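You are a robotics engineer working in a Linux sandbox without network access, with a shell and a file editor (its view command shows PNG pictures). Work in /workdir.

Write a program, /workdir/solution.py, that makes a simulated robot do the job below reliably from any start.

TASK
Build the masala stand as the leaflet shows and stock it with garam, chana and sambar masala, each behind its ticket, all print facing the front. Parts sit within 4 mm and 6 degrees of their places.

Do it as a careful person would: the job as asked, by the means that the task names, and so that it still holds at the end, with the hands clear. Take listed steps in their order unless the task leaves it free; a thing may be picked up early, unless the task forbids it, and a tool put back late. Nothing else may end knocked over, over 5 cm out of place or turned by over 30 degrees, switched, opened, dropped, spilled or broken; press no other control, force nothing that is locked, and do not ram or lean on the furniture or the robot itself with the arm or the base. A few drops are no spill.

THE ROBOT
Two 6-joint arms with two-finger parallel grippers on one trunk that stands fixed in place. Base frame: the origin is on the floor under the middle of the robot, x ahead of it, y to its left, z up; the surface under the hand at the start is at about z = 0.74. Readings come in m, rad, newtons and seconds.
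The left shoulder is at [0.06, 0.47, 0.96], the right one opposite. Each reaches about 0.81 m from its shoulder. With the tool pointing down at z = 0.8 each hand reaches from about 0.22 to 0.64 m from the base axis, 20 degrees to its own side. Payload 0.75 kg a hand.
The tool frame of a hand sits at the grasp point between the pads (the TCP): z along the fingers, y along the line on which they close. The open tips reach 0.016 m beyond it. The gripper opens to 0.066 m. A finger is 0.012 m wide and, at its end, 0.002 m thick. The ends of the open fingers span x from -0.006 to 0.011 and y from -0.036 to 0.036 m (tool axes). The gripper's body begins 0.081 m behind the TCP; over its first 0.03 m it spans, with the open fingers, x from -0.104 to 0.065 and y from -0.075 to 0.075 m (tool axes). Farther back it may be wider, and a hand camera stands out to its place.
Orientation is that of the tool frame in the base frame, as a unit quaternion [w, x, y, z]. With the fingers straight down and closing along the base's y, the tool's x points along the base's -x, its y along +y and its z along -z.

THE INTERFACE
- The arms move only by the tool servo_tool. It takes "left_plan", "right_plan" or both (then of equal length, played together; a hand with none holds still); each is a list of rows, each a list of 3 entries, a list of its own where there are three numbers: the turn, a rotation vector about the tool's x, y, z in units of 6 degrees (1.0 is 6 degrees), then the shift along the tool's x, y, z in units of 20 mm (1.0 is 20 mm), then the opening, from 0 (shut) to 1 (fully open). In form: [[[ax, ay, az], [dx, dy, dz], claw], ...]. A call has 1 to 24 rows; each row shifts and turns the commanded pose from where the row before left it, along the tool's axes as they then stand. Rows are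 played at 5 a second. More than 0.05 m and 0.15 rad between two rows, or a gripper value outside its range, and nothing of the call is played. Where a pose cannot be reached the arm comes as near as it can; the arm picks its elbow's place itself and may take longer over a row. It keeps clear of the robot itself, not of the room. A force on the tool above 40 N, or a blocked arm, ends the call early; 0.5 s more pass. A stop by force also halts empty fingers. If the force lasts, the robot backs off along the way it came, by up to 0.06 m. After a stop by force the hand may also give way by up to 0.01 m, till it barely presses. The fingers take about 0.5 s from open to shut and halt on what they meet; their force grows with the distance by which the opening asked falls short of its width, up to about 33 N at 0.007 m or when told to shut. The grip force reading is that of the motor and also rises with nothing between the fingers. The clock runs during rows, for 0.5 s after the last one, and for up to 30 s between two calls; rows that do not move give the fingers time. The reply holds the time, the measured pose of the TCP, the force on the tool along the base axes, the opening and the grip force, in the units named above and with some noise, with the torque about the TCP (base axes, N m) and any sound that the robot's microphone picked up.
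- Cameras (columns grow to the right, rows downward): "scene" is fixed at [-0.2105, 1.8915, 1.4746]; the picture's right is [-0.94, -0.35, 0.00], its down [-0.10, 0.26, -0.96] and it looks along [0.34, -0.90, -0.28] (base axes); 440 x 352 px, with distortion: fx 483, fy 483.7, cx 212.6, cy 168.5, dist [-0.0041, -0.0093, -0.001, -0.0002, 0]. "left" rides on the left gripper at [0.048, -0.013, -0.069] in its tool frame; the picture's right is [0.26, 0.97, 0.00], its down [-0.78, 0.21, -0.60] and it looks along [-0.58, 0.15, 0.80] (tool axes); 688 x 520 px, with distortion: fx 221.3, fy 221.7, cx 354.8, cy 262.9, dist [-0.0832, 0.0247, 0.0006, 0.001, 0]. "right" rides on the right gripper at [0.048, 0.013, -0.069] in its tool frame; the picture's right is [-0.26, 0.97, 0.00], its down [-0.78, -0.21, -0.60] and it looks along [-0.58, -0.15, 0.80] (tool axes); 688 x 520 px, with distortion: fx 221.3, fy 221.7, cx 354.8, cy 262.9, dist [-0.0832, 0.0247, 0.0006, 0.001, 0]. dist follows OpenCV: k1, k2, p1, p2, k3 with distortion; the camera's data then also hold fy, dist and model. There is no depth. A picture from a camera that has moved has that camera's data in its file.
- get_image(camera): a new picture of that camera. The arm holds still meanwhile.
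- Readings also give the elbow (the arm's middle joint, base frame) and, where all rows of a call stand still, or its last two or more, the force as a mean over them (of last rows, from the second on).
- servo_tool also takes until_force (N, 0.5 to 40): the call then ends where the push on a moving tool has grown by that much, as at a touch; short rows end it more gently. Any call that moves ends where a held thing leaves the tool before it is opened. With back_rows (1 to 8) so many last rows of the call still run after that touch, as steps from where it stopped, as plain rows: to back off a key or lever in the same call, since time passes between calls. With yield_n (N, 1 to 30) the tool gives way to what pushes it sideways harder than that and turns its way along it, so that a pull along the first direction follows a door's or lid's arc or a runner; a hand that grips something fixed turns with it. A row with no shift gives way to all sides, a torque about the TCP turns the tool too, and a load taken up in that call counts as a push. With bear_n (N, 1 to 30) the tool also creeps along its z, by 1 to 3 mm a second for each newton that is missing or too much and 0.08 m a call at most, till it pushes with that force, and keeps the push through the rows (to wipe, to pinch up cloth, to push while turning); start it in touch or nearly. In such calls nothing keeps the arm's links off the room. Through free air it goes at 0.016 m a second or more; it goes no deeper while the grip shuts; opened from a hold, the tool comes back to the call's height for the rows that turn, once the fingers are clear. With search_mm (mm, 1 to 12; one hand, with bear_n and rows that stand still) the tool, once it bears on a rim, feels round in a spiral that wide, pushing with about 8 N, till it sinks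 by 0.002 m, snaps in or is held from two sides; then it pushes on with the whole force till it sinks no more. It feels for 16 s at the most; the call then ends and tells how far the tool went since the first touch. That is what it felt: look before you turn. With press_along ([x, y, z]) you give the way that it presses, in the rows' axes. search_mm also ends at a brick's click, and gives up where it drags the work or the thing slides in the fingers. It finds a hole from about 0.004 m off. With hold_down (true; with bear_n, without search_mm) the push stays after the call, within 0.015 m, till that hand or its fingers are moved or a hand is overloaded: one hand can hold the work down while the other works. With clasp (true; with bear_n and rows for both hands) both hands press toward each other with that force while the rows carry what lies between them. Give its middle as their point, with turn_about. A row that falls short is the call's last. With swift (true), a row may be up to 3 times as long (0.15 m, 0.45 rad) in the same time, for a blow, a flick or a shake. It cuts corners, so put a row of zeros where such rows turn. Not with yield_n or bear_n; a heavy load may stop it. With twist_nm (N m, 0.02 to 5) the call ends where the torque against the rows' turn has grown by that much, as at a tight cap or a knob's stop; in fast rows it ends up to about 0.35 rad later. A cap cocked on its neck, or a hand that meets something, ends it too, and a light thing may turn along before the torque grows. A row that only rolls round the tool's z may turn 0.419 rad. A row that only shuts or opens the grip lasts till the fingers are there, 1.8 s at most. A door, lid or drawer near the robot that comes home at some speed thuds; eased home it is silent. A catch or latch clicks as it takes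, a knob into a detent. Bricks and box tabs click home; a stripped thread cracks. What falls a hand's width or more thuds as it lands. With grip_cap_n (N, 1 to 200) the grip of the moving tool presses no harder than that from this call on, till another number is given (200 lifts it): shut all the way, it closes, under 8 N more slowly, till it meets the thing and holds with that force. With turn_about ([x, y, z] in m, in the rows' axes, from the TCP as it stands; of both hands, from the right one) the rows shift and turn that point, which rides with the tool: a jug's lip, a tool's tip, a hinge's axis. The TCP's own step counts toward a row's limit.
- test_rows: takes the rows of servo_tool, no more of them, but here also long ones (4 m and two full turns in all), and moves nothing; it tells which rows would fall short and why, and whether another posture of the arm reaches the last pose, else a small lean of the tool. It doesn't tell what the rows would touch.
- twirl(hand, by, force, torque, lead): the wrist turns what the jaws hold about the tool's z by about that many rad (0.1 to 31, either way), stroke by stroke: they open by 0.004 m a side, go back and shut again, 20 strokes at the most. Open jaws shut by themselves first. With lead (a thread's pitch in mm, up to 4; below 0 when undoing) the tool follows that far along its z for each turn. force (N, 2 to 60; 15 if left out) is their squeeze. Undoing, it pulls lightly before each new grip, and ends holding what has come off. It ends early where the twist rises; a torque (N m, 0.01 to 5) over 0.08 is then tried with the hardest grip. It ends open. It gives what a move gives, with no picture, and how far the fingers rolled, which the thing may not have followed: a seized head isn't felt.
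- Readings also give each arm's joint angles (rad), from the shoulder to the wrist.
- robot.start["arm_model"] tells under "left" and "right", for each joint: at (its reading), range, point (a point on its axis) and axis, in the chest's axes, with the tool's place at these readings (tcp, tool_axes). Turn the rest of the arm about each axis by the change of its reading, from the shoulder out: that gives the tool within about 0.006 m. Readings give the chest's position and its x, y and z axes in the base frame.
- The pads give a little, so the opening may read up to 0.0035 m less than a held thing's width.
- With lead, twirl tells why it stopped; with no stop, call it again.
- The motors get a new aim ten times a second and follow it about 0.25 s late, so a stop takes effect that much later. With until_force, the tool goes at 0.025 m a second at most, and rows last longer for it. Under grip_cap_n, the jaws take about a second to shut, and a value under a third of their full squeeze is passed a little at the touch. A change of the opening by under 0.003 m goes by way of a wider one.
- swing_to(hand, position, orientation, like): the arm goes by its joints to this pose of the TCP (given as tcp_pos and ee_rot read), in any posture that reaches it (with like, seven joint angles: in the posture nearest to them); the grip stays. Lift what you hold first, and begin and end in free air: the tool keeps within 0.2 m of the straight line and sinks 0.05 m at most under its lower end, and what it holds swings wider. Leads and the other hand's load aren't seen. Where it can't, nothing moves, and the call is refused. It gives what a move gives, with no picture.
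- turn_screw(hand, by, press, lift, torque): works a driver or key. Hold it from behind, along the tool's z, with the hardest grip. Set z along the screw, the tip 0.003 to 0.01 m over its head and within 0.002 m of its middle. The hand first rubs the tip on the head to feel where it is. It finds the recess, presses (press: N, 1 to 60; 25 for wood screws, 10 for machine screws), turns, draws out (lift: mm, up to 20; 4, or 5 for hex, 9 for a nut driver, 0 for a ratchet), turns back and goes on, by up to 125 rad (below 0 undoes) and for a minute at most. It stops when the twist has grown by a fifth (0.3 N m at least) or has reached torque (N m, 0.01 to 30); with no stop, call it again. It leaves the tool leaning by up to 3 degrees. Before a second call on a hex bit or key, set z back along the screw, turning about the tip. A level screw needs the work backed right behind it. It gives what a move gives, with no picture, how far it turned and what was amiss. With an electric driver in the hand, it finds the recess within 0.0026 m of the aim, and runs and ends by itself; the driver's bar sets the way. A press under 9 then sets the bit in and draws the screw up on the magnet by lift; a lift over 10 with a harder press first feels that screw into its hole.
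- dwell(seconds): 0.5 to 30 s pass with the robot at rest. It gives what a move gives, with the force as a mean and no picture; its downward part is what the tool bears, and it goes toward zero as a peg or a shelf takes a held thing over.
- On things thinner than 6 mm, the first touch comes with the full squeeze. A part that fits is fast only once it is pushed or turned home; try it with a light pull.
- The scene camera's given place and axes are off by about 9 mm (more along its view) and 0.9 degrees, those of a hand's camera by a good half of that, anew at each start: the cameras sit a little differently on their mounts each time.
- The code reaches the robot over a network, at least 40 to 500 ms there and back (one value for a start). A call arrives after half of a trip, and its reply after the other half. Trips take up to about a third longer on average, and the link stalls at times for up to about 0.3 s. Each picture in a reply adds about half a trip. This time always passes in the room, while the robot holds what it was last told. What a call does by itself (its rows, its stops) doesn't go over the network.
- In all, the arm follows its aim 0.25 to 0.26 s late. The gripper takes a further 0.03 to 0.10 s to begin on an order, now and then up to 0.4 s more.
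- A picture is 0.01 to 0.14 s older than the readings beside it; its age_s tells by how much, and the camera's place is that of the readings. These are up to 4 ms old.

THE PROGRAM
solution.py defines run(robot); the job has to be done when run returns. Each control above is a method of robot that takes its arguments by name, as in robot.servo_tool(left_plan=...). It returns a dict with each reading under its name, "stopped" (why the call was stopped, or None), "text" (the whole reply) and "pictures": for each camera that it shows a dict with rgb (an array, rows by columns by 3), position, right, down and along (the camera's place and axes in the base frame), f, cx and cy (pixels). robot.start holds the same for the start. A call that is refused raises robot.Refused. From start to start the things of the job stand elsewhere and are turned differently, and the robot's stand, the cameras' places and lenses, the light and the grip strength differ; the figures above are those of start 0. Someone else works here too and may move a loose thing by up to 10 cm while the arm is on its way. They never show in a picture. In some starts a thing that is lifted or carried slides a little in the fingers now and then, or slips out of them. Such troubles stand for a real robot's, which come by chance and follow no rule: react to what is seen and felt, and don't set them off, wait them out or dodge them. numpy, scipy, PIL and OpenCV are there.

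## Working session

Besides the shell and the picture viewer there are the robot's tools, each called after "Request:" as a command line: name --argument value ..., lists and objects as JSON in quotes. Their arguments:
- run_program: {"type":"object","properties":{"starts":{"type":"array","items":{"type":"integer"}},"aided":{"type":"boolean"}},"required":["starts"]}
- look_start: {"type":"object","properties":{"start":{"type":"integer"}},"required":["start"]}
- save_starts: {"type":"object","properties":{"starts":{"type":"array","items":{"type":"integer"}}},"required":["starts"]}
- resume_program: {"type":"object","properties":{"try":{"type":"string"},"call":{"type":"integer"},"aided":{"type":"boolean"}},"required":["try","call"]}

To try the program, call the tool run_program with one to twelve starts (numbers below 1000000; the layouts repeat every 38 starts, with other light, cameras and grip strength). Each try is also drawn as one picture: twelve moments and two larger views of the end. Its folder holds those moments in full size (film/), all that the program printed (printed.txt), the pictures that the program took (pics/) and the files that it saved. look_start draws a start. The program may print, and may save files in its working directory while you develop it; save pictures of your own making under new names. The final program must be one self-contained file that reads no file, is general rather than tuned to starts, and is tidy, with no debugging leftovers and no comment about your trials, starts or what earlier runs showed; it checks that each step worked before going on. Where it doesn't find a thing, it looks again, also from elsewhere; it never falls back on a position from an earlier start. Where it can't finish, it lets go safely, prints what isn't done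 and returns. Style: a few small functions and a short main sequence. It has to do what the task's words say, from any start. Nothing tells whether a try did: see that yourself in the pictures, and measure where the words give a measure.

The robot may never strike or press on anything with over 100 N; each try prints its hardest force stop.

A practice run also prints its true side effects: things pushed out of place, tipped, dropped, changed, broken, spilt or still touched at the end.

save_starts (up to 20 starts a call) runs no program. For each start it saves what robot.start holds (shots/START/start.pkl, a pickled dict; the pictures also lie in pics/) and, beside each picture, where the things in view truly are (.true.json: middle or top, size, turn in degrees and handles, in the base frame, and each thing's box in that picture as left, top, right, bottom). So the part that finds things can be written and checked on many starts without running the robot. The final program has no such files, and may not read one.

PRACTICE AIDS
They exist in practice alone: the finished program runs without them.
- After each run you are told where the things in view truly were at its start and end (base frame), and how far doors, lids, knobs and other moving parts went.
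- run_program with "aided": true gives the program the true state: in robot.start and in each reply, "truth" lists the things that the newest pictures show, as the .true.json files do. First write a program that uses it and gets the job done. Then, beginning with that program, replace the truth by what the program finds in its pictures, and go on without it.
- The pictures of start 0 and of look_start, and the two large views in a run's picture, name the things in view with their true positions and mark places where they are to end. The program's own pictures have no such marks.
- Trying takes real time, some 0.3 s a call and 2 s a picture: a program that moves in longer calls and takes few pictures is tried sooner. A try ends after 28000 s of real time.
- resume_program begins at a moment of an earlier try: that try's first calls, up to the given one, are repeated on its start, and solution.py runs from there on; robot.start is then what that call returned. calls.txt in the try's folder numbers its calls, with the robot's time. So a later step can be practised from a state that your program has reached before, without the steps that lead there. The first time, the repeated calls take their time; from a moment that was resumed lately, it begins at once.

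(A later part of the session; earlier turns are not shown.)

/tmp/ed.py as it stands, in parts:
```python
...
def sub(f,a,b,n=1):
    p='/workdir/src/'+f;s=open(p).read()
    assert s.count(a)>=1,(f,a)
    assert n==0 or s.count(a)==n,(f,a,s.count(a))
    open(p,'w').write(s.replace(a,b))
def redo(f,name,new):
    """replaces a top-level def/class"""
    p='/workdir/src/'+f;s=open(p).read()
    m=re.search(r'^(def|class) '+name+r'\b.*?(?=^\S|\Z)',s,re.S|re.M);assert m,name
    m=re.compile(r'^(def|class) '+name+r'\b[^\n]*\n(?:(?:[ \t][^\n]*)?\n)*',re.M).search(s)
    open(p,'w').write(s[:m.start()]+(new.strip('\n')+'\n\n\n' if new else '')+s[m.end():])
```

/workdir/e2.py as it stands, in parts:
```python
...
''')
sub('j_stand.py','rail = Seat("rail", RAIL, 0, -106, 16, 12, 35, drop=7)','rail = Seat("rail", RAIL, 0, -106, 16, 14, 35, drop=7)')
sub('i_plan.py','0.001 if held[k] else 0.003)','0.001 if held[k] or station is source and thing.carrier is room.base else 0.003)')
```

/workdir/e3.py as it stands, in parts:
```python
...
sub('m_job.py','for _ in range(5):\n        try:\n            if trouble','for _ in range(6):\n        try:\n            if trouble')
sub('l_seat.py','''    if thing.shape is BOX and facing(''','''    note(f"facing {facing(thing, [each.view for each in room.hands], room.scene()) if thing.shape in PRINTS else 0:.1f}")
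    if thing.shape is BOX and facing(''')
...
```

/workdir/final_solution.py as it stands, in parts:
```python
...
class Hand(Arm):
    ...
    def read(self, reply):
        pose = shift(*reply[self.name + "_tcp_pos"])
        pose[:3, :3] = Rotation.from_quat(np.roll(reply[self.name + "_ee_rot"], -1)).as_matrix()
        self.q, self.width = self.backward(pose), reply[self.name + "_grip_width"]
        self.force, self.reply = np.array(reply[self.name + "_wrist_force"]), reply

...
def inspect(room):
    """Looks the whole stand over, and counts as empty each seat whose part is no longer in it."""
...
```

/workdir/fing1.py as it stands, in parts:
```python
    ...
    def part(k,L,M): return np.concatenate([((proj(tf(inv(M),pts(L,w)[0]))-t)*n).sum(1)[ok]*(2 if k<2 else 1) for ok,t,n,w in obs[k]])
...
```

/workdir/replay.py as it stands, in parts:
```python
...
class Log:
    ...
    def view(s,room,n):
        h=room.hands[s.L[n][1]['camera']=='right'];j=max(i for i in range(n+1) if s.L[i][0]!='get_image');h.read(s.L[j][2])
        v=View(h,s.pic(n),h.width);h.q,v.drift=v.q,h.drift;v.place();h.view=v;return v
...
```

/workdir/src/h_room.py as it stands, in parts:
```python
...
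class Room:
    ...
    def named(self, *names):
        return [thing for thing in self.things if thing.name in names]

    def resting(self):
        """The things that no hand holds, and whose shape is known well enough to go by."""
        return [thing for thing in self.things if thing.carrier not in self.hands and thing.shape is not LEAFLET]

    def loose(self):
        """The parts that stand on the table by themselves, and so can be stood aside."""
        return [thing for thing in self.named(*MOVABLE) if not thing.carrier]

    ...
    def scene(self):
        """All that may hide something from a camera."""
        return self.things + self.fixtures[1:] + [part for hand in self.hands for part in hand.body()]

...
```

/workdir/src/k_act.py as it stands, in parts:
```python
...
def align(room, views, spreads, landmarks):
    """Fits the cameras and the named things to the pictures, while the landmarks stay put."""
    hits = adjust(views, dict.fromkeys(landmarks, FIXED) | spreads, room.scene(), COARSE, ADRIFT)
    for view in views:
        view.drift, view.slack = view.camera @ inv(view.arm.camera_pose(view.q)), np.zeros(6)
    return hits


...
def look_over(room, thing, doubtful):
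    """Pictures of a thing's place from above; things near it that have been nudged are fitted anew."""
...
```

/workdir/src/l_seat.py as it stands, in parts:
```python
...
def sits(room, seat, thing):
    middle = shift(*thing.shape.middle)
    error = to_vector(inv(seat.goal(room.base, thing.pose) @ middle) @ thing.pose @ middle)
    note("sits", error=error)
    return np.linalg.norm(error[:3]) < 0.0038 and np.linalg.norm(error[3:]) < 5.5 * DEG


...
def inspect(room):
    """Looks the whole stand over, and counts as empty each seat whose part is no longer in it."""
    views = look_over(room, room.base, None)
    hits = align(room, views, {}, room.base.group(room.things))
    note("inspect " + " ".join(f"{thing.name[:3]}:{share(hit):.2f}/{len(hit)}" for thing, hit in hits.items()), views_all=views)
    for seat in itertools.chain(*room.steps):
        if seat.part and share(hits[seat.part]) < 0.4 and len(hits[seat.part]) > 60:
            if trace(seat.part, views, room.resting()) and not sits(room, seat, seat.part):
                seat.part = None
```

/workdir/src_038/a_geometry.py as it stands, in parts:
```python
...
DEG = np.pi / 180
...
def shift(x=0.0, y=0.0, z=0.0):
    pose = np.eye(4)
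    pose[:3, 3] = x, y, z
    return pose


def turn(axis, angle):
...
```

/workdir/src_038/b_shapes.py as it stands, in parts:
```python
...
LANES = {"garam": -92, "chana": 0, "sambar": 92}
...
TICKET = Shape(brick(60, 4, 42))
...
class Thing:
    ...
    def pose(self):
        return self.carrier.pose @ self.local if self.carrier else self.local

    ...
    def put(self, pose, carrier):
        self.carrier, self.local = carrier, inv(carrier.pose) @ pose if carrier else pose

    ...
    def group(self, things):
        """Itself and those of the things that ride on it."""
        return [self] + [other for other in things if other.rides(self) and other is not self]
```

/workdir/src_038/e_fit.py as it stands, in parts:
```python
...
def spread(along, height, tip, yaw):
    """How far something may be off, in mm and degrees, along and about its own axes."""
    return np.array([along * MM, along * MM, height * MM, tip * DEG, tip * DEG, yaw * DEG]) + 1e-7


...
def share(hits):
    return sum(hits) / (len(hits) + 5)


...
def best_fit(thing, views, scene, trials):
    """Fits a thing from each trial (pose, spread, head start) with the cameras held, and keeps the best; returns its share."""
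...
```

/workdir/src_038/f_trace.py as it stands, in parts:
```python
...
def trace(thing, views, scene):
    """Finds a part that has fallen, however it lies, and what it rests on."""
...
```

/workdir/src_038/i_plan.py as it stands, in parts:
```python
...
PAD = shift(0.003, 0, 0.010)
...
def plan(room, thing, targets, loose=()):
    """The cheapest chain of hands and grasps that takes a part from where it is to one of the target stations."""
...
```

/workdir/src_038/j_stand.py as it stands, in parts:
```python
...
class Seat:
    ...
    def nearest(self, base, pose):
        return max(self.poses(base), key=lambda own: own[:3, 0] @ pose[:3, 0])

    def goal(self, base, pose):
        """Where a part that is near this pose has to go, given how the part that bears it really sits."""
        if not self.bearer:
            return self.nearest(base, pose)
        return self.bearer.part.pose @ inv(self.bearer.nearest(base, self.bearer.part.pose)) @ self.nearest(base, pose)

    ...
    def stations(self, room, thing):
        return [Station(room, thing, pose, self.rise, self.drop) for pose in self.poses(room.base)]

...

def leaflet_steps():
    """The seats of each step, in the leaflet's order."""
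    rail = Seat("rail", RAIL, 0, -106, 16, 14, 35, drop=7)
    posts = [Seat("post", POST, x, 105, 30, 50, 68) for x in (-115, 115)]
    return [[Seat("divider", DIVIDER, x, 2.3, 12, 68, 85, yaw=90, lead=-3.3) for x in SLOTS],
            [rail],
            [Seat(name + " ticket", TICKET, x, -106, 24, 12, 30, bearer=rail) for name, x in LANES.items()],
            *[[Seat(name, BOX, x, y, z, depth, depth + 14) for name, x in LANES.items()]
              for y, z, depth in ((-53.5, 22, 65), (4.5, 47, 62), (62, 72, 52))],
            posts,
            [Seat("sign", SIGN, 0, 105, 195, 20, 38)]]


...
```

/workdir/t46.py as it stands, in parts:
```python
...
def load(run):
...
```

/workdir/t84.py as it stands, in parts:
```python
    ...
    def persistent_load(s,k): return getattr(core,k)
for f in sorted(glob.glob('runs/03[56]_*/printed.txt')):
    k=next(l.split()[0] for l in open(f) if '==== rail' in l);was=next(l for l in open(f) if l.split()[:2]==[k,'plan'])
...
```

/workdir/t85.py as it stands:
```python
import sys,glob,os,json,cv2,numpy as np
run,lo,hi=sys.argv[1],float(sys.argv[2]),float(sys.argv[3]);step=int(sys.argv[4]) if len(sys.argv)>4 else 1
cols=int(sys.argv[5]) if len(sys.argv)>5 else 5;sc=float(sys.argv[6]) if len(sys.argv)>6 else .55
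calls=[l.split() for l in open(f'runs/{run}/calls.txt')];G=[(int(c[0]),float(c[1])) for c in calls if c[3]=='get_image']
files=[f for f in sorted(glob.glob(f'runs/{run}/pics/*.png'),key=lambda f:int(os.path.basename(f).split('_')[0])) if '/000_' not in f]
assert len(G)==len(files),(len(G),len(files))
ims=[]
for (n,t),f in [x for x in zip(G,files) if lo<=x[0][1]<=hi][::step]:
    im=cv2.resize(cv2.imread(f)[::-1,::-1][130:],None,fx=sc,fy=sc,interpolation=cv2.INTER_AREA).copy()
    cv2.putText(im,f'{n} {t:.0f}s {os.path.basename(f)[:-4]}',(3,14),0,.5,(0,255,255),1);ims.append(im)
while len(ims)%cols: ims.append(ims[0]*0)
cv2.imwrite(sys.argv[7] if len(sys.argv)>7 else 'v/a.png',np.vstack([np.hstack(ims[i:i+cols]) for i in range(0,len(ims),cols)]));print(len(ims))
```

```bash
cd /workdir; export OMP_NUM_THREADS=1; python - <<'E'
from ed import *
sub('j_stand.py','''def leaflet_steps():
''','''STEPS_BEFORE_STOCKING = 3


def leaflet_steps():
''')
sub('l_seat.py','''    for seat in itertools.chain(*room.steps):
        if seat.part and share(hits[seat.part]) < 0.4 and len(hits[seat.part]) > 60:
            if trace(seat.part, views, room.resting()) and not sits(room, seat, seat.part):
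                seat.part = None
''','''    doubtful = [seat for seat in itertools.chain(*room.steps) if seat.part and share(hits[seat.part]) < 0.4 and len(hits[seat.part]) > 60]
    for seat in [seat for seat in doubtful if trace(seat.part, views, room.resting()) and not sits(room, seat, seat.part)]:
        seat.part = None
''')
E
sh build.sh; cat > t88.py <<'E'
from replay import *
import time
def show(p): return f'{p.cost:.1f} '+' '.join(f"{h.name[0]}({(g@PAD)[0,3]*1e3:.0f},{(g@PAD)[2,3]*1e3:.0f},{np.degrees(np.arccos(-g[2,2].clip(-1,1))):.0f}{'E' if abs(g[1,2])>.5 else ''})" for h,g in p.chain)+' '+' '.join(t.name for t in p.blockers)
class U(pickle.Unpickler):
    def persistent_load(s,k): return getattr(core,k)
for f in sorted(glob.glob('runs/035_*/printed.txt'))[:5]:
    ks=[l.split()[0] for l in open(f) if '====' in l];names=[l.split()[2:4] for l in open(f) if '====' in l]
    k=next(k for k,n in zip(ks,names) if n[0] in LANES and n[1]!='ticket')
    for kk in (k,ks[-1]):
        room=U(open(f[:-11]+f'k{kk}.pkl','rb')).load();out=[]
        for seat in room.steps[2]:
            t=seat.part;old=t.local;t.local=old@shift(z=.006)@turn(1,11.5*DEG)
            out.append(show(plan(room,t,seat.stations(room,t),room.loose())));t.local=old
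        print(f[5:17],kk,' | '.join(out))
E
timeout 200 python t88.py 2>&1 | tail -12; grep -n "def access" -A32 src/i_plan.py | cut -c1-200;  grep -n "class Station" -A16 src/i_plan.py | cut -c1-200
```

```text
035_start205 506 0.3 l(0,32,0)  | 0.2 r(0,32,0)  | 0.2 r(0,32,0) 
035_start205 1028 inf   | inf   | inf  
035_start206 458 0.4 l(0,32,0)  | 0.3 r(0,32,0)  | 0.3 r(0,32,10) 
035_start206 983 inf   | inf   | inf  
035_start208 538 1.3 l(0,32,28)  | 0.6 l(0,32,10)  | 0.3 l(0,32,0) 
035_start208 1133 inf   | inf   | inf  
035_start211 501 0.3 l(0,32,0)  | 0.2 r(0,32,0)  | 0.3 r(0,32,0) 
035_start211 978 inf   | inf   | inf  
035_start213 594 0.3 l(0,32,0)  | 0.2 l(0,32,0)  | 0.2 l(0,32,0) 
035_start213 1074 inf   | inf   | inf  
61:    def access(self, hand, grasp, loose=(), least=0.003):
62-        """How wide the fingers can open here, and which of the loose parts would first have to be stood aside."""
63-        tool, width = shift(z=1.3 * self.drop) @ self.pose @ grasp, span(self.shape, grasp)
64-        best = Access(np.inf, width + 0.01, [])
65-        for spare, free, cost in OPENINGS[1:] if self.drop else OPENINGS:
66-            if cost < best.cost:
67-                blockers = list(dict(self.obstacles.near(hand.solids_at([tool, tool @ BACK_OFF], width + free * MM), least)))
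68-                if all(thing in loose for thing in blockers):
69-                    best = cheapest([best, Access(cost + BLOCKER_COST * len(blockers), width + spare * MM, blockers)])
70-        return best
71-
72-
73-@functools.cache
74-def meetings(shape):
75-    """Poses in the air at which a part may change hands, and what speaks against each. The rail may be rolled, to turn it over."""
76-    leans = [turn(1, lean * DEG) for lean in (0, -30, 30)] + [turn(0, roll * DEG) for roll in (60, 90, 120) if shape is RAIL]
77-    poses = np.array([planar(x, y, yaw * DEG, z) @ lean for x in (0.28, 0.38) for y in (-0.12, 0, 0.12) for z in (1.08, 1.16)
78-                      for yaw in range(0, 360, 30) for lean in leans])
79-    return poses, np.abs(poses[:, 2, :2]) @ (2, 8)
80-
81-
82-def meeting(room, thing, holds):
83-    """The best pose in the air at which both hands can have the part in these grasps, or None."""
84-    poses, own = meetings(thing.shape)
85-    poses = poses @ shift(*-np.mean([(grasp @ PAD)[:3, 3] for grasp in holds.values()], 0))
86-    costs = own + sum(hand.strain_along([poses @ grasp, poses @ grasp @ BACK_OFF]) for hand, grasp in holds.items())
87-    around = Obstacles(room.fixtures + [other for other in room.things if other is not thing])
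88-    for k in np.argsort(costs)[:min(12, np.isfinite(costs).sum())]:
89-        left, right = (hand.solids_at([poses[k] @ holds[hand]], span(thing.shape, holds[hand]) + 0.024) for hand in room.hands)
90-        if not Obstacles([Thing("hand", *solid) for solid in left]).clear(right, 0.007):
91-            return None
92-        if around.clear([*left, *right, (thing.shape, poses[k])], 0.04):
93-            return poses[k]
50:class Station:
51-    """A pose at which a part is taken up or set down. It is reached from rise above, and the part is let go at drop."""
52-
53-    def __init__(self, room, thing, pose, rise=0.04, drop=0, cost=0):
54-        self.shape, self.pose, self.rise, self.drop, self.cost = thing.shape, pose, rise, drop, cost
55-        self.obstacles = Obstacles(room.fixtures + [other for other in room.things if other is not thing])
56-
57-    def strain(self, hand, grasps, spare=1.0):
58-        tools = self.pose @ grasps
59-        return hand.strain_along([tools @ BACK_OFF, tools, shift(z=self.rise) @ tools], spare) + self.cost
60-
61-    def access(self, hand, grasp, loose=(), least=0.003):
62-        """How wide the fingers can open here, and which of the loose parts would first have to be stood aside."""
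63-        tool, width = shift(z=1.3 * self.drop) @ self.pose @ grasp, span(self.shape, grasp)
64-        best = Access(np.inf, width + 0.01, [])
65-        for spare, free, cost in OPENINGS[1:] if self.drop else OPENINGS:
66-            if cost < best.cost:
```

```bash
cd /workdir; export OMP_NUM_THREADS=1; python final.py; cat > t89.py <<'E'
from replay import *
L=Log('035_start205');k=int([l.split()[0] for l in L.text if ' inspect ' in l][0])
ns=[n for n in L.files if n<=k][-10:];print(ns)
room=L.room(506);room.found_again=None
core.look_over=lambda room,*a:[L.view(room,n) for n in ns]
core.NOTE=lambda *w,**m:print(*w,{k:devrun.fmt(v) for k,v in m.items() if k=='error'})
core.inspect(room);print([bool(s.part) for st in room.steps for s in st])
t=room.steps[2][1].part;t.local=t.local@shift(z=.006)@turn(1,11.5*DEG)
core.inspect(room);print([bool(s.part) for st in room.steps for s in st])
E
timeout 250 python t89.py 2>&1 | tail; python - <<'E'
import ast,builtins,symtable
s=open('/workdir/final_solution.py').read()
g={};exec(compile(s,'f','exec'),g)
def walk(t):
    for x in t.get_symbols():
        if x.is_global() and x.is_referenced() and x.get_name() not in g and not hasattr(builtins,x.get_name()): print('undefined',t.get_name(),x.get_name())
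    for c in t.get_children(): walk(c)
walk(symtable.symtable(s,'f','exec'));print('names ok')
E
diff solution.py final_solution.py
```

```text
unused in lay_down {'room'}
unused in joint_errors {'self'}
unused in within_limits {'self'}
unused in stance {'self'}
2255 lines; note: 0 long: []
[1082, 1084, 1086, 1089, 1091, 1096, 1098, 1100, 1103, 1105]
inspect bas:0.47/3967 div:0.61/459 div:0.55/486 div:0.48/631 div:0.49/625 cha:0.53/234 gar:0.79/190 sam:0.77/192 rai:0.79/1154 {}
[True, True, True, True, True, True, True, True, False, False, False, False, False, False, False, False, False, False, False, False]
inspect bas:0.47/3950 div:0.59/457 div:0.56/487 div:0.50/627 div:0.50/610 cha:0.46/267 gar:0.78/191 sam:0.76/188 rai:0.80/1130 {}
[True, True, True, True, True, True, True, True, False, False, False, False, False, False, False, False, False, False, False, False]
undefined top y
undefined top colour
undefined top x
undefined top option
undefined top z
undefined top width
names ok
1129c1129
<         self.base = self.table = None
---
>         self.base = self.table = self.found_again = None
1558a1559,1561
> STEPS_BEFORE_STOCKING = 3
> 
> 
1767c1770,1772
<     """Looks whether a resting part, or what it rests in, is still where it was."""
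---
>     """Looks whether a resting part, or what it rests in, is still where it was.
> 
>     From close by, a long part looks much the same all along, so one that has shifted is looked for from above."""
1774c1779,1780
<         raise Trouble(f"the {lowest.name} has shifted")
---
>         needs_overview = lowest.shape in (RAIL, SIGN) and lowest is not room.found_again
>         raise Trouble(f"the {lowest.name} has shifted", lowest if needs_overview else None)
1793a1800
>     room.found_again = thing
2128,2131c2135,2137
<     for seat in itertools.chain(*room.steps):
<         if share(hits[seat.part]) < 0.4 and len(hits[seat.part]) > 60:
<             if trace(seat.part, views, room.resting()) and not sits(room, seat, seat.part):
<                 seat.part = None
---
>     doubtful = [seat for seat in itertools.chain(*room.steps) if seat.part and share(hits[seat.part]) < 0.4 and len(hits[seat.part]) > 60]
>     for seat in [seat for seat in doubtful if trace(seat.part, views, room.resting()) and not sits(room, seat, seat.part)]:
>         seat.part = None
2170c2176
<     """Stands aside what the hands still hold, or at least lays it down."""
---
>     """Stands aside what the hands still hold and takes a fresh look at it, or at least lays it down."""
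2173,2174c2179,2181
<             if hand.held:
<                 persist(room, park, hand.held)
---
>             if thing := hand.held:
>                 persist(room, park, thing)
>                 persist(room, find_again, thing)
2218,2220c2225,2227
< def build(room):
<     """Does the leaflet's steps in order. A step that fails is tried once more after making room for it."""
<     for step in room.steps:
---
> def build(room, steps):
>     """Does these steps of the leaflet in order. A step that fails is tried once more after making room for it."""
>     for step in steps:
2241,2243c2248,2251
<         build(room)
<         persist(room, inspect)
<         build(room)
---
>         for steps in (room.steps[:STEPS_BEFORE_STOCKING], room.steps):
>             build(room, steps)
>             persist(room, inspect)
>             build(room, steps)
```

```bash
cd /workdir; export OMP_NUM_THREADS=1; cat > t90.py <<'E'
from replay import *
for run in sorted(glob.glob('runs/03[56]_*'))[int(sys.argv[1])::2]:
    L=Log(run[5:]);ks=[int(l.split()[0]) for l in L.text if ' inspect ' in l]
    if not ks: continue
    k=ks[0];k0=[int(l.split()[0]) for l in L.text if '====' in l][-1]
    room=L.room(k0);seat=room.steps[-1][0];sign=room.named('sign')[0];sign.put(seat.nearest(room.base,sign.pose),room.base)
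    last=max(int(l.split()[0]) for l in L.text if ' left 0' in l or ' left 1' in l)
    views=[L.view(room,n) for n in L.files if last<n<=k]
    align(room,views,{},room.resting());hits=align(room,views,{},room.base.group(room.things));out=[]
    for seat in room.steps[2]:
        t=seat.part;old=t.local;goal=seat.goal(room.base,t.pose);fr=spread(1.5,0,0,1)
        a=[best_fit(t,views,room.scene(),[(p,fr,0)]) for p in [goal]+[goal@shift(-s*.002,0,.006)@turn(1,s*11.5*DEG) for s in (1,-1)]]
        out.append(f'{share(hits[t]):.2f}: '+' '.join(f'{x:.2f}' for x in a));t.local=old
    print(run[5:],len(views),' | '.join(out),flush=True)
E
(timeout 280 python t90.py 0 > /tmp/a0 2>&1 & timeout 280 python t90.py 1 > /tmp/a1 2>&1; wait); cat /tmp/a0 /tmp/a1 | tail -24
```

```text
035_start205 10 0.76: 0.86 0.53 0.56 | 0.50: 0.83 0.55 0.53 | 0.76: 0.77 0.52 0.56
035_start208 10 0.72: 0.80 0.55 0.57 | 0.77: 0.78 0.48 0.56 | 0.78: 0.82 0.40 0.49
035_start213 9 0.79: 0.86 0.57 0.46 | 0.70: 0.70 0.35 0.33 | 0.42: 0.44 0.35 0.40
035_start216 9 0.91: 0.91 0.40 0.43 | 0.73: 0.68 0.42 0.48 | 0.80: 0.80 0.49 0.51
035_start219 10 0.83: 0.83 0.61 0.61 | 0.87: 0.84 0.54 0.49 | 0.80: 0.80 0.47 0.57
036_start229 10 0.75: 0.76 0.56 0.54 | 0.85: 0.83 0.48 0.45 | 0.81: 0.82 0.56 0.51
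036_start248 9 0.65: 0.68 0.48 0.53 | 0.71: 0.75 0.43 0.44 | 0.55: 0.77 0.50 0.47
036_start258 10 0.80: 0.83 0.51 0.56 | 0.79: 0.82 0.62 0.54 | 0.82: 0.83 0.59 0.61
036_start260 9 0.30: 0.65 0.51 0.38 | 0.53: 0.78 0.47 0.50 | 0.62: 0.70 0.46 0.45
035_start206 10 0.77: 0.86 0.51 0.57 | 0.85: 0.86 0.56 0.55 | 0.72: 0.70 0.51 0.48
035_start211 10 0.80: 0.83 0.60 0.57 | 0.74: 0.81 0.57 0.58 | 0.86: 0.82 0.57 0.60
035_start214 9 0.82: 0.82 0.52 0.53 | 0.88: 0.89 0.53 0.45 | 0.81: 0.84 0.52 0.55
035_start217 10 0.82: 0.87 0.79 0.68 | 0.83: 0.83 0.64 0.64 | 0.82: 0.82 0.59 0.63
035_start226 10 0.84: 0.83 0.52 0.59 | 0.20: 0.82 0.52 0.48 | 0.86: 0.84 0.56 0.58
036_start233 20 0.63: 0.69 0.47 0.57 | 0.76: 0.81 0.50 0.50 | 0.43: 0.61 0.41 0.38
036_start241 10 0.72: 0.78 0.49 0.56 | 0.68: 0.70 0.52 0.55 | 0.58: 0.72 0.47 0.46
036_start256 10 0.75: 0.79 0.59 0.55 | 0.84: 0.82 0.44 0.50 | 0.81: 0.82 0.41 0.48
036_start259 10 0.35: 0.73 0.51 0.42 | 0.76: 0.77 0.47 0.52 | 0.40: 0.74 0.38 0.52
036_start262 9 0.72: 0.73 0.62 0.51 | 0.82: 0.86 0.57 0.59 | 0.75: 0.72 0.57 0.49
```

```bash
cd /workdir; export OMP_NUM_THREADS=1; python - <<'E'
from ed import *
redo('l_seat.py','inspect','''def is_cocked(room, seat, views):
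    """Whether a ticket has caught with one corner on the rail."""
    goal, freedom = seat.goal(room.base, seat.part.pose), spread(1.5, 0, 0, 1)
    askew = [goal @ shift(-0.002 * side, 0, 0.006) @ turn(1, side * 11.5 * DEG) for side in (1, -1)]
    best_fit(seat.part, views, room.scene(), [(goal, freedom, 0.08)] + [(pose, freedom, 0) for pose in askew])
    return goal[:3, 2] @ seat.part.pose[:3, 2] < 0.99


def is_amiss(room, seat, views, hits):
    has_left = share(hits) < 0.4 and len(hits) > 60 and trace(seat.part, views, room.resting()) and not sits(room, seat, seat.part)
    return has_left or seat.shape is TICKET and is_cocked(room, seat, views)


def inspect(room):
    """Looks the whole stand over, and counts as empty each seat whose part does not sit in it."""
    views = look_over(room, room.base, None)
    hits = align(room, views, {}, room.base.group(room.things))
    for seat in [seat for seat in itertools.chain(*room.steps) if seat.part and is_amiss(room, seat, views, hits[seat.part])]:
        seat.part = None
''')
E
sh build.sh; python final.py; tail -32 src/l_seat.py; cat > t91.py <<'E'
from replay import *
for run in sorted(glob.glob('runs/03[356]_*'))[int(sys.argv[1])::2]:
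    L=Log(run[5:]);ks=[int(l.split()[0]) for l in L.text if ' inspect ' in l]
    if not ks: continue
    k=ks[0];k0=[int(l.split()[0]) for l in L.text if '====' in l][-1]
    room=L.room(k0);seat=room.steps[-1][0];sign=room.named('sign')[0];sign.put(seat.nearest(room.base,sign.pose),room.base)
    last=max(int(l.split()[0]) for l in L.text if ' left 0' in l or ' left 1' in l)
    views=[L.view(room,n) for n in L.files if last<n<=k][-10:]
    align(room,views,{},room.resting());core.look_over=lambda *a:views;inspect(room)
    print(run[5:],''.join('#' if s.part else '.' for st in room.steps for s in st),flush=True)
E
(timeout 280 python t91.py 0 > /tmp/a0 2>&1 & timeout 280 python t91.py 1 > /tmp/a1 2>&1; wait); cat /tmp/a0 /tmp/a1 | tail -26
```

```text
unused in lay_down {'room'}
unused in joint_errors {'self'}
unused in within_limits {'self'}
unused in stance {'self'}
2267 lines; note: 0 long: []
    return thing


def fill(room, seat):
    """Sees to it that a part sits in the seat. One that already lies on the stand goes first."""
    taken = [other.part for step in room.steps for other in step]
    spare = [thing for thing in room.named(seat.name) if thing not in taken]
    astray = [thing for thing in spare if thing.carrier is room.base]
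    seat.part = next((thing for thing in astray if sits(room, seat, thing)), None) or insert(room, seat, astray or spare)


def is_cocked(room, seat, views):
    """Whether a ticket has caught with one corner on the rail."""
    goal, freedom = seat.goal(room.base, seat.part.pose), spread(1.5, 0, 0, 1)
    askew = [goal @ shift(-0.002 * side, 0, 0.006) @ turn(1, side * 11.5 * DEG) for side in (1, -1)]
    best_fit(seat.part, views, room.scene(), [(goal, freedom, 0.08)] + [(pose, freedom, 0) for pose in askew])
    return goal[:3, 2] @ seat.part.pose[:3, 2] < 0.99


def is_amiss(room, seat, views, hits):
    has_left = share(hits) < 0.4 and len(hits) > 60 and trace(seat.part, views, room.resting()) and not sits(room, seat, seat.part)
    return has_left or seat.shape is TICKET and is_cocked(room, seat, views)


def inspect(room):
    """Looks the whole stand over, and counts as empty each seat whose part does not sit in it."""
    views = look_over(room, room.base, None)
    hits = align(room, views, {}, room.base.group(room.things))
    for seat in [seat for seat in itertools.chain(*room.steps) if seat.part and is_amiss(room, seat, views, hits[seat.part])]:
        seat.part = None


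033_start190 ###################.
033_start200 ###################.
035_start205 ###################.
035_start208 ###################.
035_start213 ###################.
035_start216 ###################.
035_start219 ###################.
036_start229 ###################.
036_start248 ###################.
036_start258 ###################.
036_start260 ###################.
033_start196 ###################.
033_start202 ###################.
035_start206 ###################.
035_start211 ###################.
035_start214 ###################.
035_start217 ###################.
035_start226 ###################.
036_start233 ###################.
036_start241 ###################.
036_start256 ###################.
036_start259 ###################.
036_start262 ###################.
```

```bash
cd /workdir; cp final_solution.py solution.py; rm -rf src_039; cp -r src src_039; md5sum solution.py; python -c "import solution; print('imports')"
```

```text
240774143219ed5a3ba5661f0cfe4d53  solution.py
imports
```

Request:
run_program --starts '[308,313,315,323]'

```text
start 308: the program ran to its end; ended at 2203 s after 1046 calls; force stops 0; side effects: none; picture: runs/039_start308/film.png
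truly, at the start (base frame, m): stepped stand base middle [0.535, 0.038, 0.78], turned -89.0 degrees; lane divider middle [0.586, -0.182, 0.802], turned -97.0 degrees; lane divider middle [0.582, -0.218, 0.802], turned -97.0 degrees; lane divider middle [0.577, -0.254, 0.802], turned -97.0 degrees; lane divider middle [0.572, -0.289, 0.802], turned -97.0 degrees; header post middle [0.401, -0.393, 0.838], turned -73.0 degrees; header post middle [0.448, -0.378, 0.838], turned -73.0 degrees; header sign middle [0.372, 0.021, 0.775], turned -86.0 degrees; ticket rail middle [0.29, 0.032, 0.75], turned 94.0 degrees; price ticket middle [0.38, -0.206, 0.767], turned -80.0 degrees; price ticket middle [0.42, -0.199, 0.767], turned -80.0 degrees; price ticket middle [0.341, -0.213, 0.767], turned -80.0 degrees; organic chana masala box middle [0.302, 0.297, 0.795], turned -94.0 degrees; organic garam masala box middle [0.368, 0.581, 0.795], turned -107.0 degrees; organic sambar masala box middle [0.365, 0.408, 0.795], turned -95.0 degrees; organic garam masala box middle [0.51, 0.311, 0.795], turned -7.0 degrees
truly, at the end (base frame, m): stepped stand base middle [0.375, 0.044, 0.78], turned -83.0 degrees; lane divider middle [0.361, 0.182, 0.808], turned -84.0 degrees; lane divider middle [0.372, 0.09, 0.808], turned -83.0 degrees; lane divider middle [0.39, -0.092, 0.808], turned -83.0 degrees; lane divider middle [0.382, -0.001, 0.808], turned -83.0 degrees; header post middle [0.492, -0.058, 0.862], turned 7.0 degrees; header post middle [0.466, 0.171, 0.862], turned 97.0 degrees; header sign middle [0.478, 0.056, 0.97], turned -83.0 degrees; ticket rail middle [0.269, 0.032, 0.766], turned 97.0 degrees; price ticket middle [0.258, 0.124, 0.785], turned -84.0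 degrees; price ticket middle [0.269, 0.031, 0.785], turned -83.0 degrees; price ticket middle [0.28, -0.059, 0.785], turned -83.0 degrees; organic chana masala box middle [0.378, 0.045, 0.842], turned -83.0 degrees; organic garam masala box middle [0.368, 0.136, 0.842], turned -84.0 degrees; organic sambar masala box middle [0.332, -0.053, 0.817], turned -83.0 degrees; organic garam masala box middle [0.31, 0.13, 0.817], turned -84.0 degrees

start 313: the program ran to its end; ended at 2519 s after 1180 calls; force stops 0; side effects: none; picture: runs/039_start313/film.png
truly, at the start (base frame, m): stepped stand base middle [0.64, -0.081, 0.78], turned 176.0 degrees; lane divider middle [0.583, -0.279, 0.802], turned -91.0 degrees; lane divider middle [0.582, -0.315, 0.802], turned -91.0 degrees; lane divider middle [0.581, -0.351, 0.802], turned -91.0 degrees; lane divider middle [0.581, -0.387, 0.802], turned -91.0 degrees; header post middle [0.493, -0.46, 0.838], turned -93.0 degrees; header post middle [0.543, -0.463, 0.838], turned -93.0 degrees; header sign middle [0.342, -0.014, 0.775], turned -90.0 degrees; ticket rail middle [0.295, -0.111, 0.75], turned -88.0 degrees; price ticket middle [0.389, -0.347, 0.767], turned -60.0 degrees; price ticket middle [0.423, -0.327, 0.767], turned -60.0 degrees; price ticket middle [0.354, -0.367, 0.767], turned -60.0 degrees; organic chana masala box middle [0.297, 0.244, 0.795], turned 8.0 degrees; organic garam masala box middle [0.387, 0.413, 0.795], turned 140.0 degrees; organic sambar masala box middle [0.389, 0.309, 0.795], turned -81.0 degrees; organic garam masala box middle [0.504, 0.124, 0.795], turned -117.0 degrees
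truly, at the end (base frame, m): stepped stand base middle [0.398, -0.082, 0.78], turned -178.0 degrees; lane divider middle [0.26, -0.087, 0.808], turned -178.0 degrees; lane divider middle [0.352, -0.085, 0.808], turned -178.0 degrees; lane divider middle [0.444, -0.082, 0.808], turned -178.0 degrees; lane divider middle [0.536, -0.079, 0.808], turned -178.0 degrees; header post middle [0.286, -0.19, 0.862], turned -178.0 degrees; header post middle [0.516, -0.183, 0.862], turned -88.0 degrees; header sign middle [0.401, -0.186, 0.97], turned -178.0 degrees; ticket rail middle [0.396, 0.024, 0.766], turned 2.0 degrees; price ticket middle [0.488, 0.026, 0.785], turned -179.0 degrees; price ticket middle [0.397, 0.024, 0.785], turned -178.0 degrees; price ticket middle [0.304, 0.022, 0.785], turned -178.0 degrees; organic chana masala box middle [0.397, -0.027, 0.817], turned -178.0 degrees; organic garam masala box middle [0.49, -0.14, 0.867], turned -178.0 degrees; organic sambar masala box middle [0.305, -0.033, 0.817], turned -179.0 degrees; organic garam masala box middle [0.49, -0.085, 0.842], turned -179.0 degrees

start 315: the program ran to its end; ended at 2819 s after 1248 calls; force stops 0; side effects: none; picture: runs/039_start315/film.png
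truly, at the start (base frame, m): stepped stand base middle [0.565, -0.008, 0.78], turned 85.0 degrees; lane divider middle [0.571, -0.215, 0.802], turned -91.0 degrees; lane divider middle [0.57, -0.251, 0.802], turned -91.0 degrees; lane divider middle [0.57, -0.287, 0.802], turned -91.0 degrees; lane divider middle [0.569, -0.323, 0.802], turned -91.0 degrees; header post middle [0.517, -0.442, 0.838], turned -93.0 degrees; header post middle [0.567, -0.445, 0.838], turned -93.0 degrees; header sign middle [0.394, -0.051, 0.775], turned -92.0 degrees; ticket rail middle [0.326, -0.016, 0.75], turned -90.0 degrees; price ticket middle [0.383, -0.284, 0.767], turned -82.0 degrees; price ticket middle [0.423, -0.278, 0.767], turned -82.0 degrees; price ticket middle [0.344, -0.29, 0.767], turned -82.0 degrees; organic chana masala box middle [0.34, 0.216, 0.795], turned -32.0 degrees; organic garam masala box middle [0.322, 0.382, 0.795], turned 102.0 degrees; organic sambar masala box middle [0.601, 0.485, 0.795], turned 177.0 degrees; organic garam masala box middle [0.483, 0.255, 0.795], turned -89.0 degrees
truly, at the end (base frame, m): stepped stand base middle [0.376, -0.01, 0.78], turned 91.0 degrees; lane divider middle [0.377, -0.149, 0.809], turned 91.0 degrees; lane divider middle [0.372, 0.127, 0.807], turned 91.0 degrees; lane divider middle [0.376, -0.056, 0.808], turned 92.0 degrees; lane divider middle [0.373, 0.036, 0.808], turned 91.0 degrees; header post middle [0.268, 0.103, 0.861], turned -89.0 degrees; header post middle [0.273, -0.127, 0.862], turned 1.0 degrees; header sign middle [0.269, -0.011, 0.969], turned 91.0 degrees; ticket rail middle [0.482, -0.008, 0.767], turned -89.0 degrees; price ticket middle [0.483, -0.101, 0.787], turned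 91.0 degrees; price ticket middle [0.482, -0.009, 0.786], turned 91.0 degrees; price ticket middle [0.479, 0.083, 0.785], turned 91.0 degrees; organic chana masala box middle [0.431, -0.01, 0.818], turned 91.0 degrees; organic garam masala box middle [0.375, -0.103, 0.843], turned 91.0 degrees; organic sambar masala box middle [0.37, 0.081, 0.841], turned 91.0 degrees; organic garam masala box middle [0.316, -0.103, 0.867], turned 91.0 degrees

start 323: the program ran to its end; ended at 2277 s after 1038 calls; force stops 0; side effects: none; picture: runs/039_start323/film.png
truly, at the start (base frame, m): stepped stand base middle [0.518, 0.095, 0.78], turned -91.0 degrees; lane divider middle [0.604, -0.125, 0.802], turned -97.0 degrees; lane divider middle [0.599, -0.161, 0.802], turned -97.0 degrees; lane divider middle [0.595, -0.197, 0.802], turned -97.0 degrees; lane divider middle [0.59, -0.232, 0.802], turned -97.0 degrees; header post middle [0.513, -0.31, 0.838], turned -90.0 degrees; header post middle [0.563, -0.31, 0.838], turned -90.0 degrees; header sign middle [0.349, 0.099, 0.775], turned -93.0 degrees; ticket rail middle [0.288, 0.078, 0.75], turned -90.0 degrees; price ticket middle [0.367, -0.208, 0.767], turned -69.0 degrees; price ticket middle [0.404, -0.194, 0.767], turned -69.0 degrees; price ticket middle [0.33, -0.222, 0.767], turned -69.0 degrees; organic chana masala box middle [0.299, 0.319, 0.795], turned 51.0 degrees; organic garam masala box middle [0.581, 0.567, 0.795], turned -145.0 degrees; organic sambar masala box middle [0.358, 0.468, 0.795], turned -137.0 degrees; organic garam masala box middle [0.454, 0.42, 0.795], turned 68.0 degrees
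truly, at the end (base frame, m): stepped stand base middle [0.518, 0.095, 0.78], turned -91.0 degrees; lane divider middle [0.521, 0.141, 0.808], turned -92.0 degrees; lane divider middle [0.523, 0.233, 0.808], turned -91.0 degrees; lane divider middle [0.517, -0.043, 0.808], turned -91.0 degrees; lane divider middle [0.519, 0.049, 0.808], turned -91.0 degrees; header post middle [0.621, -0.022, 0.862], turned 179.0 degrees; header post middle [0.626, 0.208, 0.862], turned -1.0 degrees; header sign middle [0.439, 0.663, 0.752], turned -9.0 degrees; ticket rail middle [0.412, 0.098, 0.766], turned -91.0 degrees; price ticket middle [0.414, 0.19, 0.785], turned -91.0 degrees; price ticket middle [0.411, 0.098, 0.785], turned -91.0 degrees; price ticket middle [0.41, 0.006, 0.785], turned -91.0 degrees; organic chana masala box middle [0.467, 0.096, 0.817], turned -91.0 degrees; organic garam masala box middle [0.526, 0.188, 0.842], turned -91.0 degrees; organic sambar masala box middle [0.463, 0.004, 0.817], turned -91.0 degrees; organic garam masala box middle [0.467, 0.189, 0.817], turned -91.0 degrees
Stopped because no way is found to bring the sign. Not in place: sign.
```

```bash
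cd /workdir; for s in 308 313 315 323; do stat -c '%y %n' runs/039_start$s/solution.py runs/039_start$s/film.png; ls -t --time-style=full-iso -l runs/039_start$s/pics | sed -n '2p;$p' | cut -c30-; done; for s in 268 269 273 285 299; do stat -c '%y %n' runs/038_start$s/solution.py runs/038_start$s/film.png; done; uptime
```

```text
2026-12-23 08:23:32.139347445 +0000 runs/039_start308/solution.py
1970-01-01 00:00:00.000000000 +0000 runs/039_start308/film.png
74 1970-01-01 00:00:00.000000000 +0000 000_left.json
51 1970-01-01 00:00:00.000000000 +0000 996_right.png
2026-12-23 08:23:29.749920626 +0000 runs/039_start313/solution.py
1970-01-01 00:00:00.000000000 +0000 runs/039_start313/film.png
75 1970-01-01 00:00:00.000000000 +0000 000_left.json
40 1970-01-01 00:00:00.000000000 +0000 994_left.png
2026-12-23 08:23:32.349029465 +0000 runs/039_start315/solution.py
1970-01-01 00:00:00.000000000 +0000 runs/039_start315/film.png
74 1970-01-01 00:00:00.000000000 +0000 000_left.json
08 1970-01-01 00:00:00.000000000 +0000 999_left.png
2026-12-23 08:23:32.292587354 +0000 runs/039_start323/solution.py
1970-01-01 00:00:00.000000000 +0000 runs/039_start323/film.png
72 1970-01-01 00:00:00.000000000 +0000 000_left.json
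27 1970-01-01 00:00:00.000000000 +0000 999_right.png
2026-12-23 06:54:31.738056915 +0000 runs/038_start268/solution.py
1970-01-01 00:00:00.000000000 +0000 runs/038_start268/film.png
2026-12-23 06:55:08.579975666 +0000 runs/038_start269/solution.py
1970-01-01 00:00:00.000000000 +0000 runs/038_start269/film.png
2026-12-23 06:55:43.414569072 +0000 runs/038_start273/solution.py
1970-01-01 00:00:00.000000000 +0000 runs/038_start273/film.png
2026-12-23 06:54:32.524768477 +0000 runs/038_start285/solution.py
1970-01-01 00:00:00.000000000 +0000 runs/038_start285/film.png
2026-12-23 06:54:32.390573511 +0000 runs/038_start299/solution.py
1970-01-01 00:00:00.000000000 +0000 runs/038_start299/film.png
 09:30:25 up 20:27,  0 users,  load average: 0.22, 0.14, 0.19
```

View /workdir/runs/039_start323/film.png

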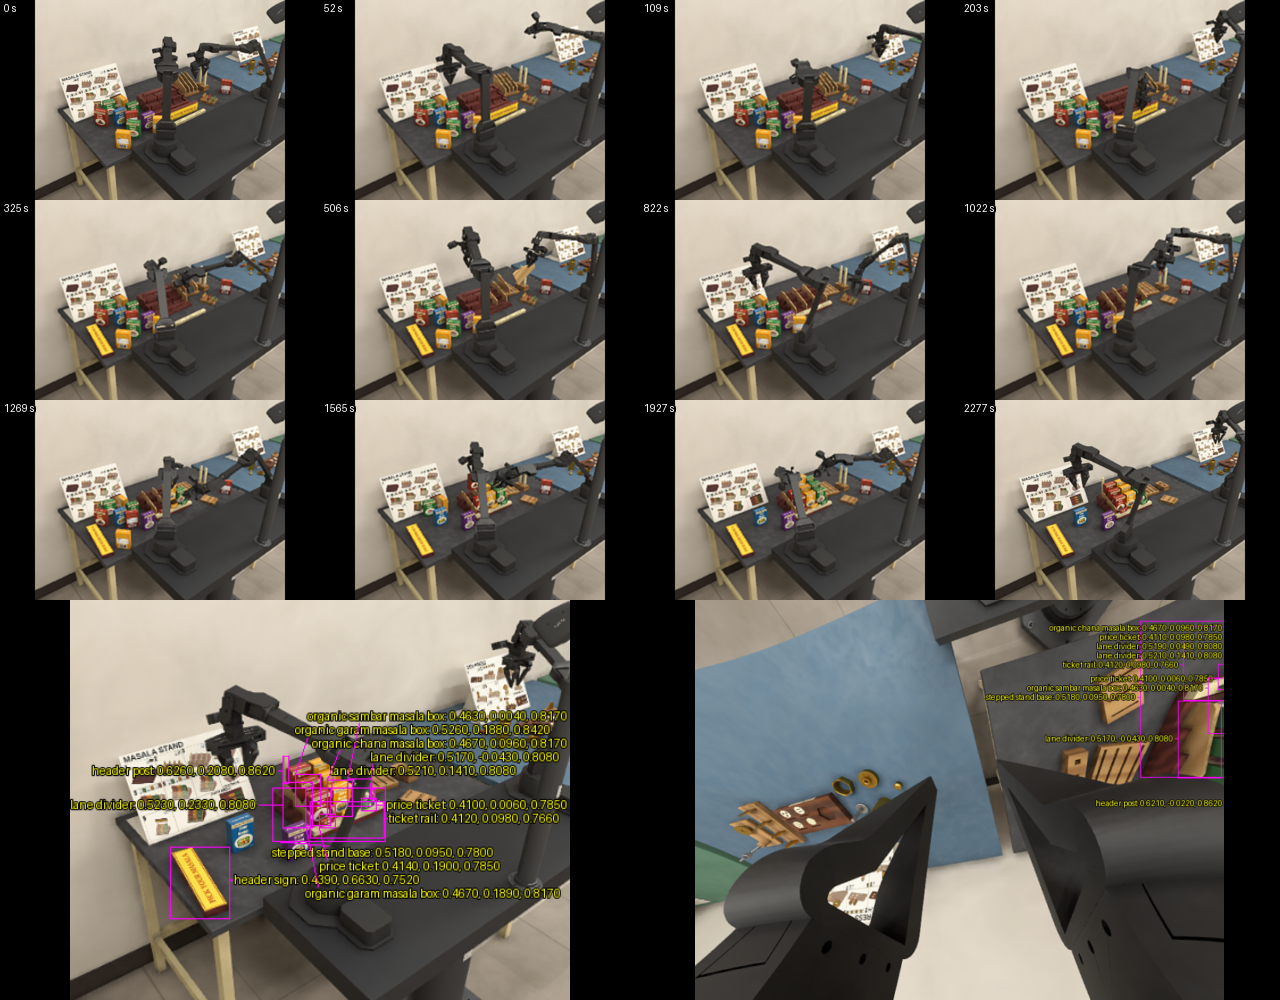

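```bash
cd /workdir; export OMP_NUM_THREADS=1; python t85.py 039_start323 195 300 1 5 0.55 v/a.png | tail -3; awk '$2>195 && $2<290' runs/039_start323/calls.txt | cut -c1-60 | paste - - - -
```

```text
15
72 196.8 s servo_tool	73 198.0 s servo_tool	74 199.8 s servo_tool	75 200.1 s get_image
76 201.7 s servo_tool	77 203.3 s servo_tool	78 205.1 s servo_tool	79 211.3 s servo_tool
80 214.3 s servo_tool	81 216.3 s servo_tool	82 218.7 s servo_tool	83 219.0 s get_image
84 222.2 s servo_tool	85 222.4 s get_image	86 226.2 s servo_tool	87 226.5 s get_image
88 232.2 s servo_tool	89 232.5 s get_image	90 237.5 s servo_tool	91 237.8 s get_image
92 243.7 s servo_tool	93 249.3 s servo_tool	94 250.2 s servo_tool	95 250.5 s get_image
96 260.8 s servo_tool	97 266.2 s servo_tool	98 266.5 s get_image	99 268.9 s servo_tool
100 270.1 s servo_tool	101 271.9 s servo_tool	102 272.1 s get_image	103 274.3 s servo_tool
104 276.3 s servo_tool	105 276.6 s get_image	106 282.9 s servo_tool	107 288.9 s servo_tool
```

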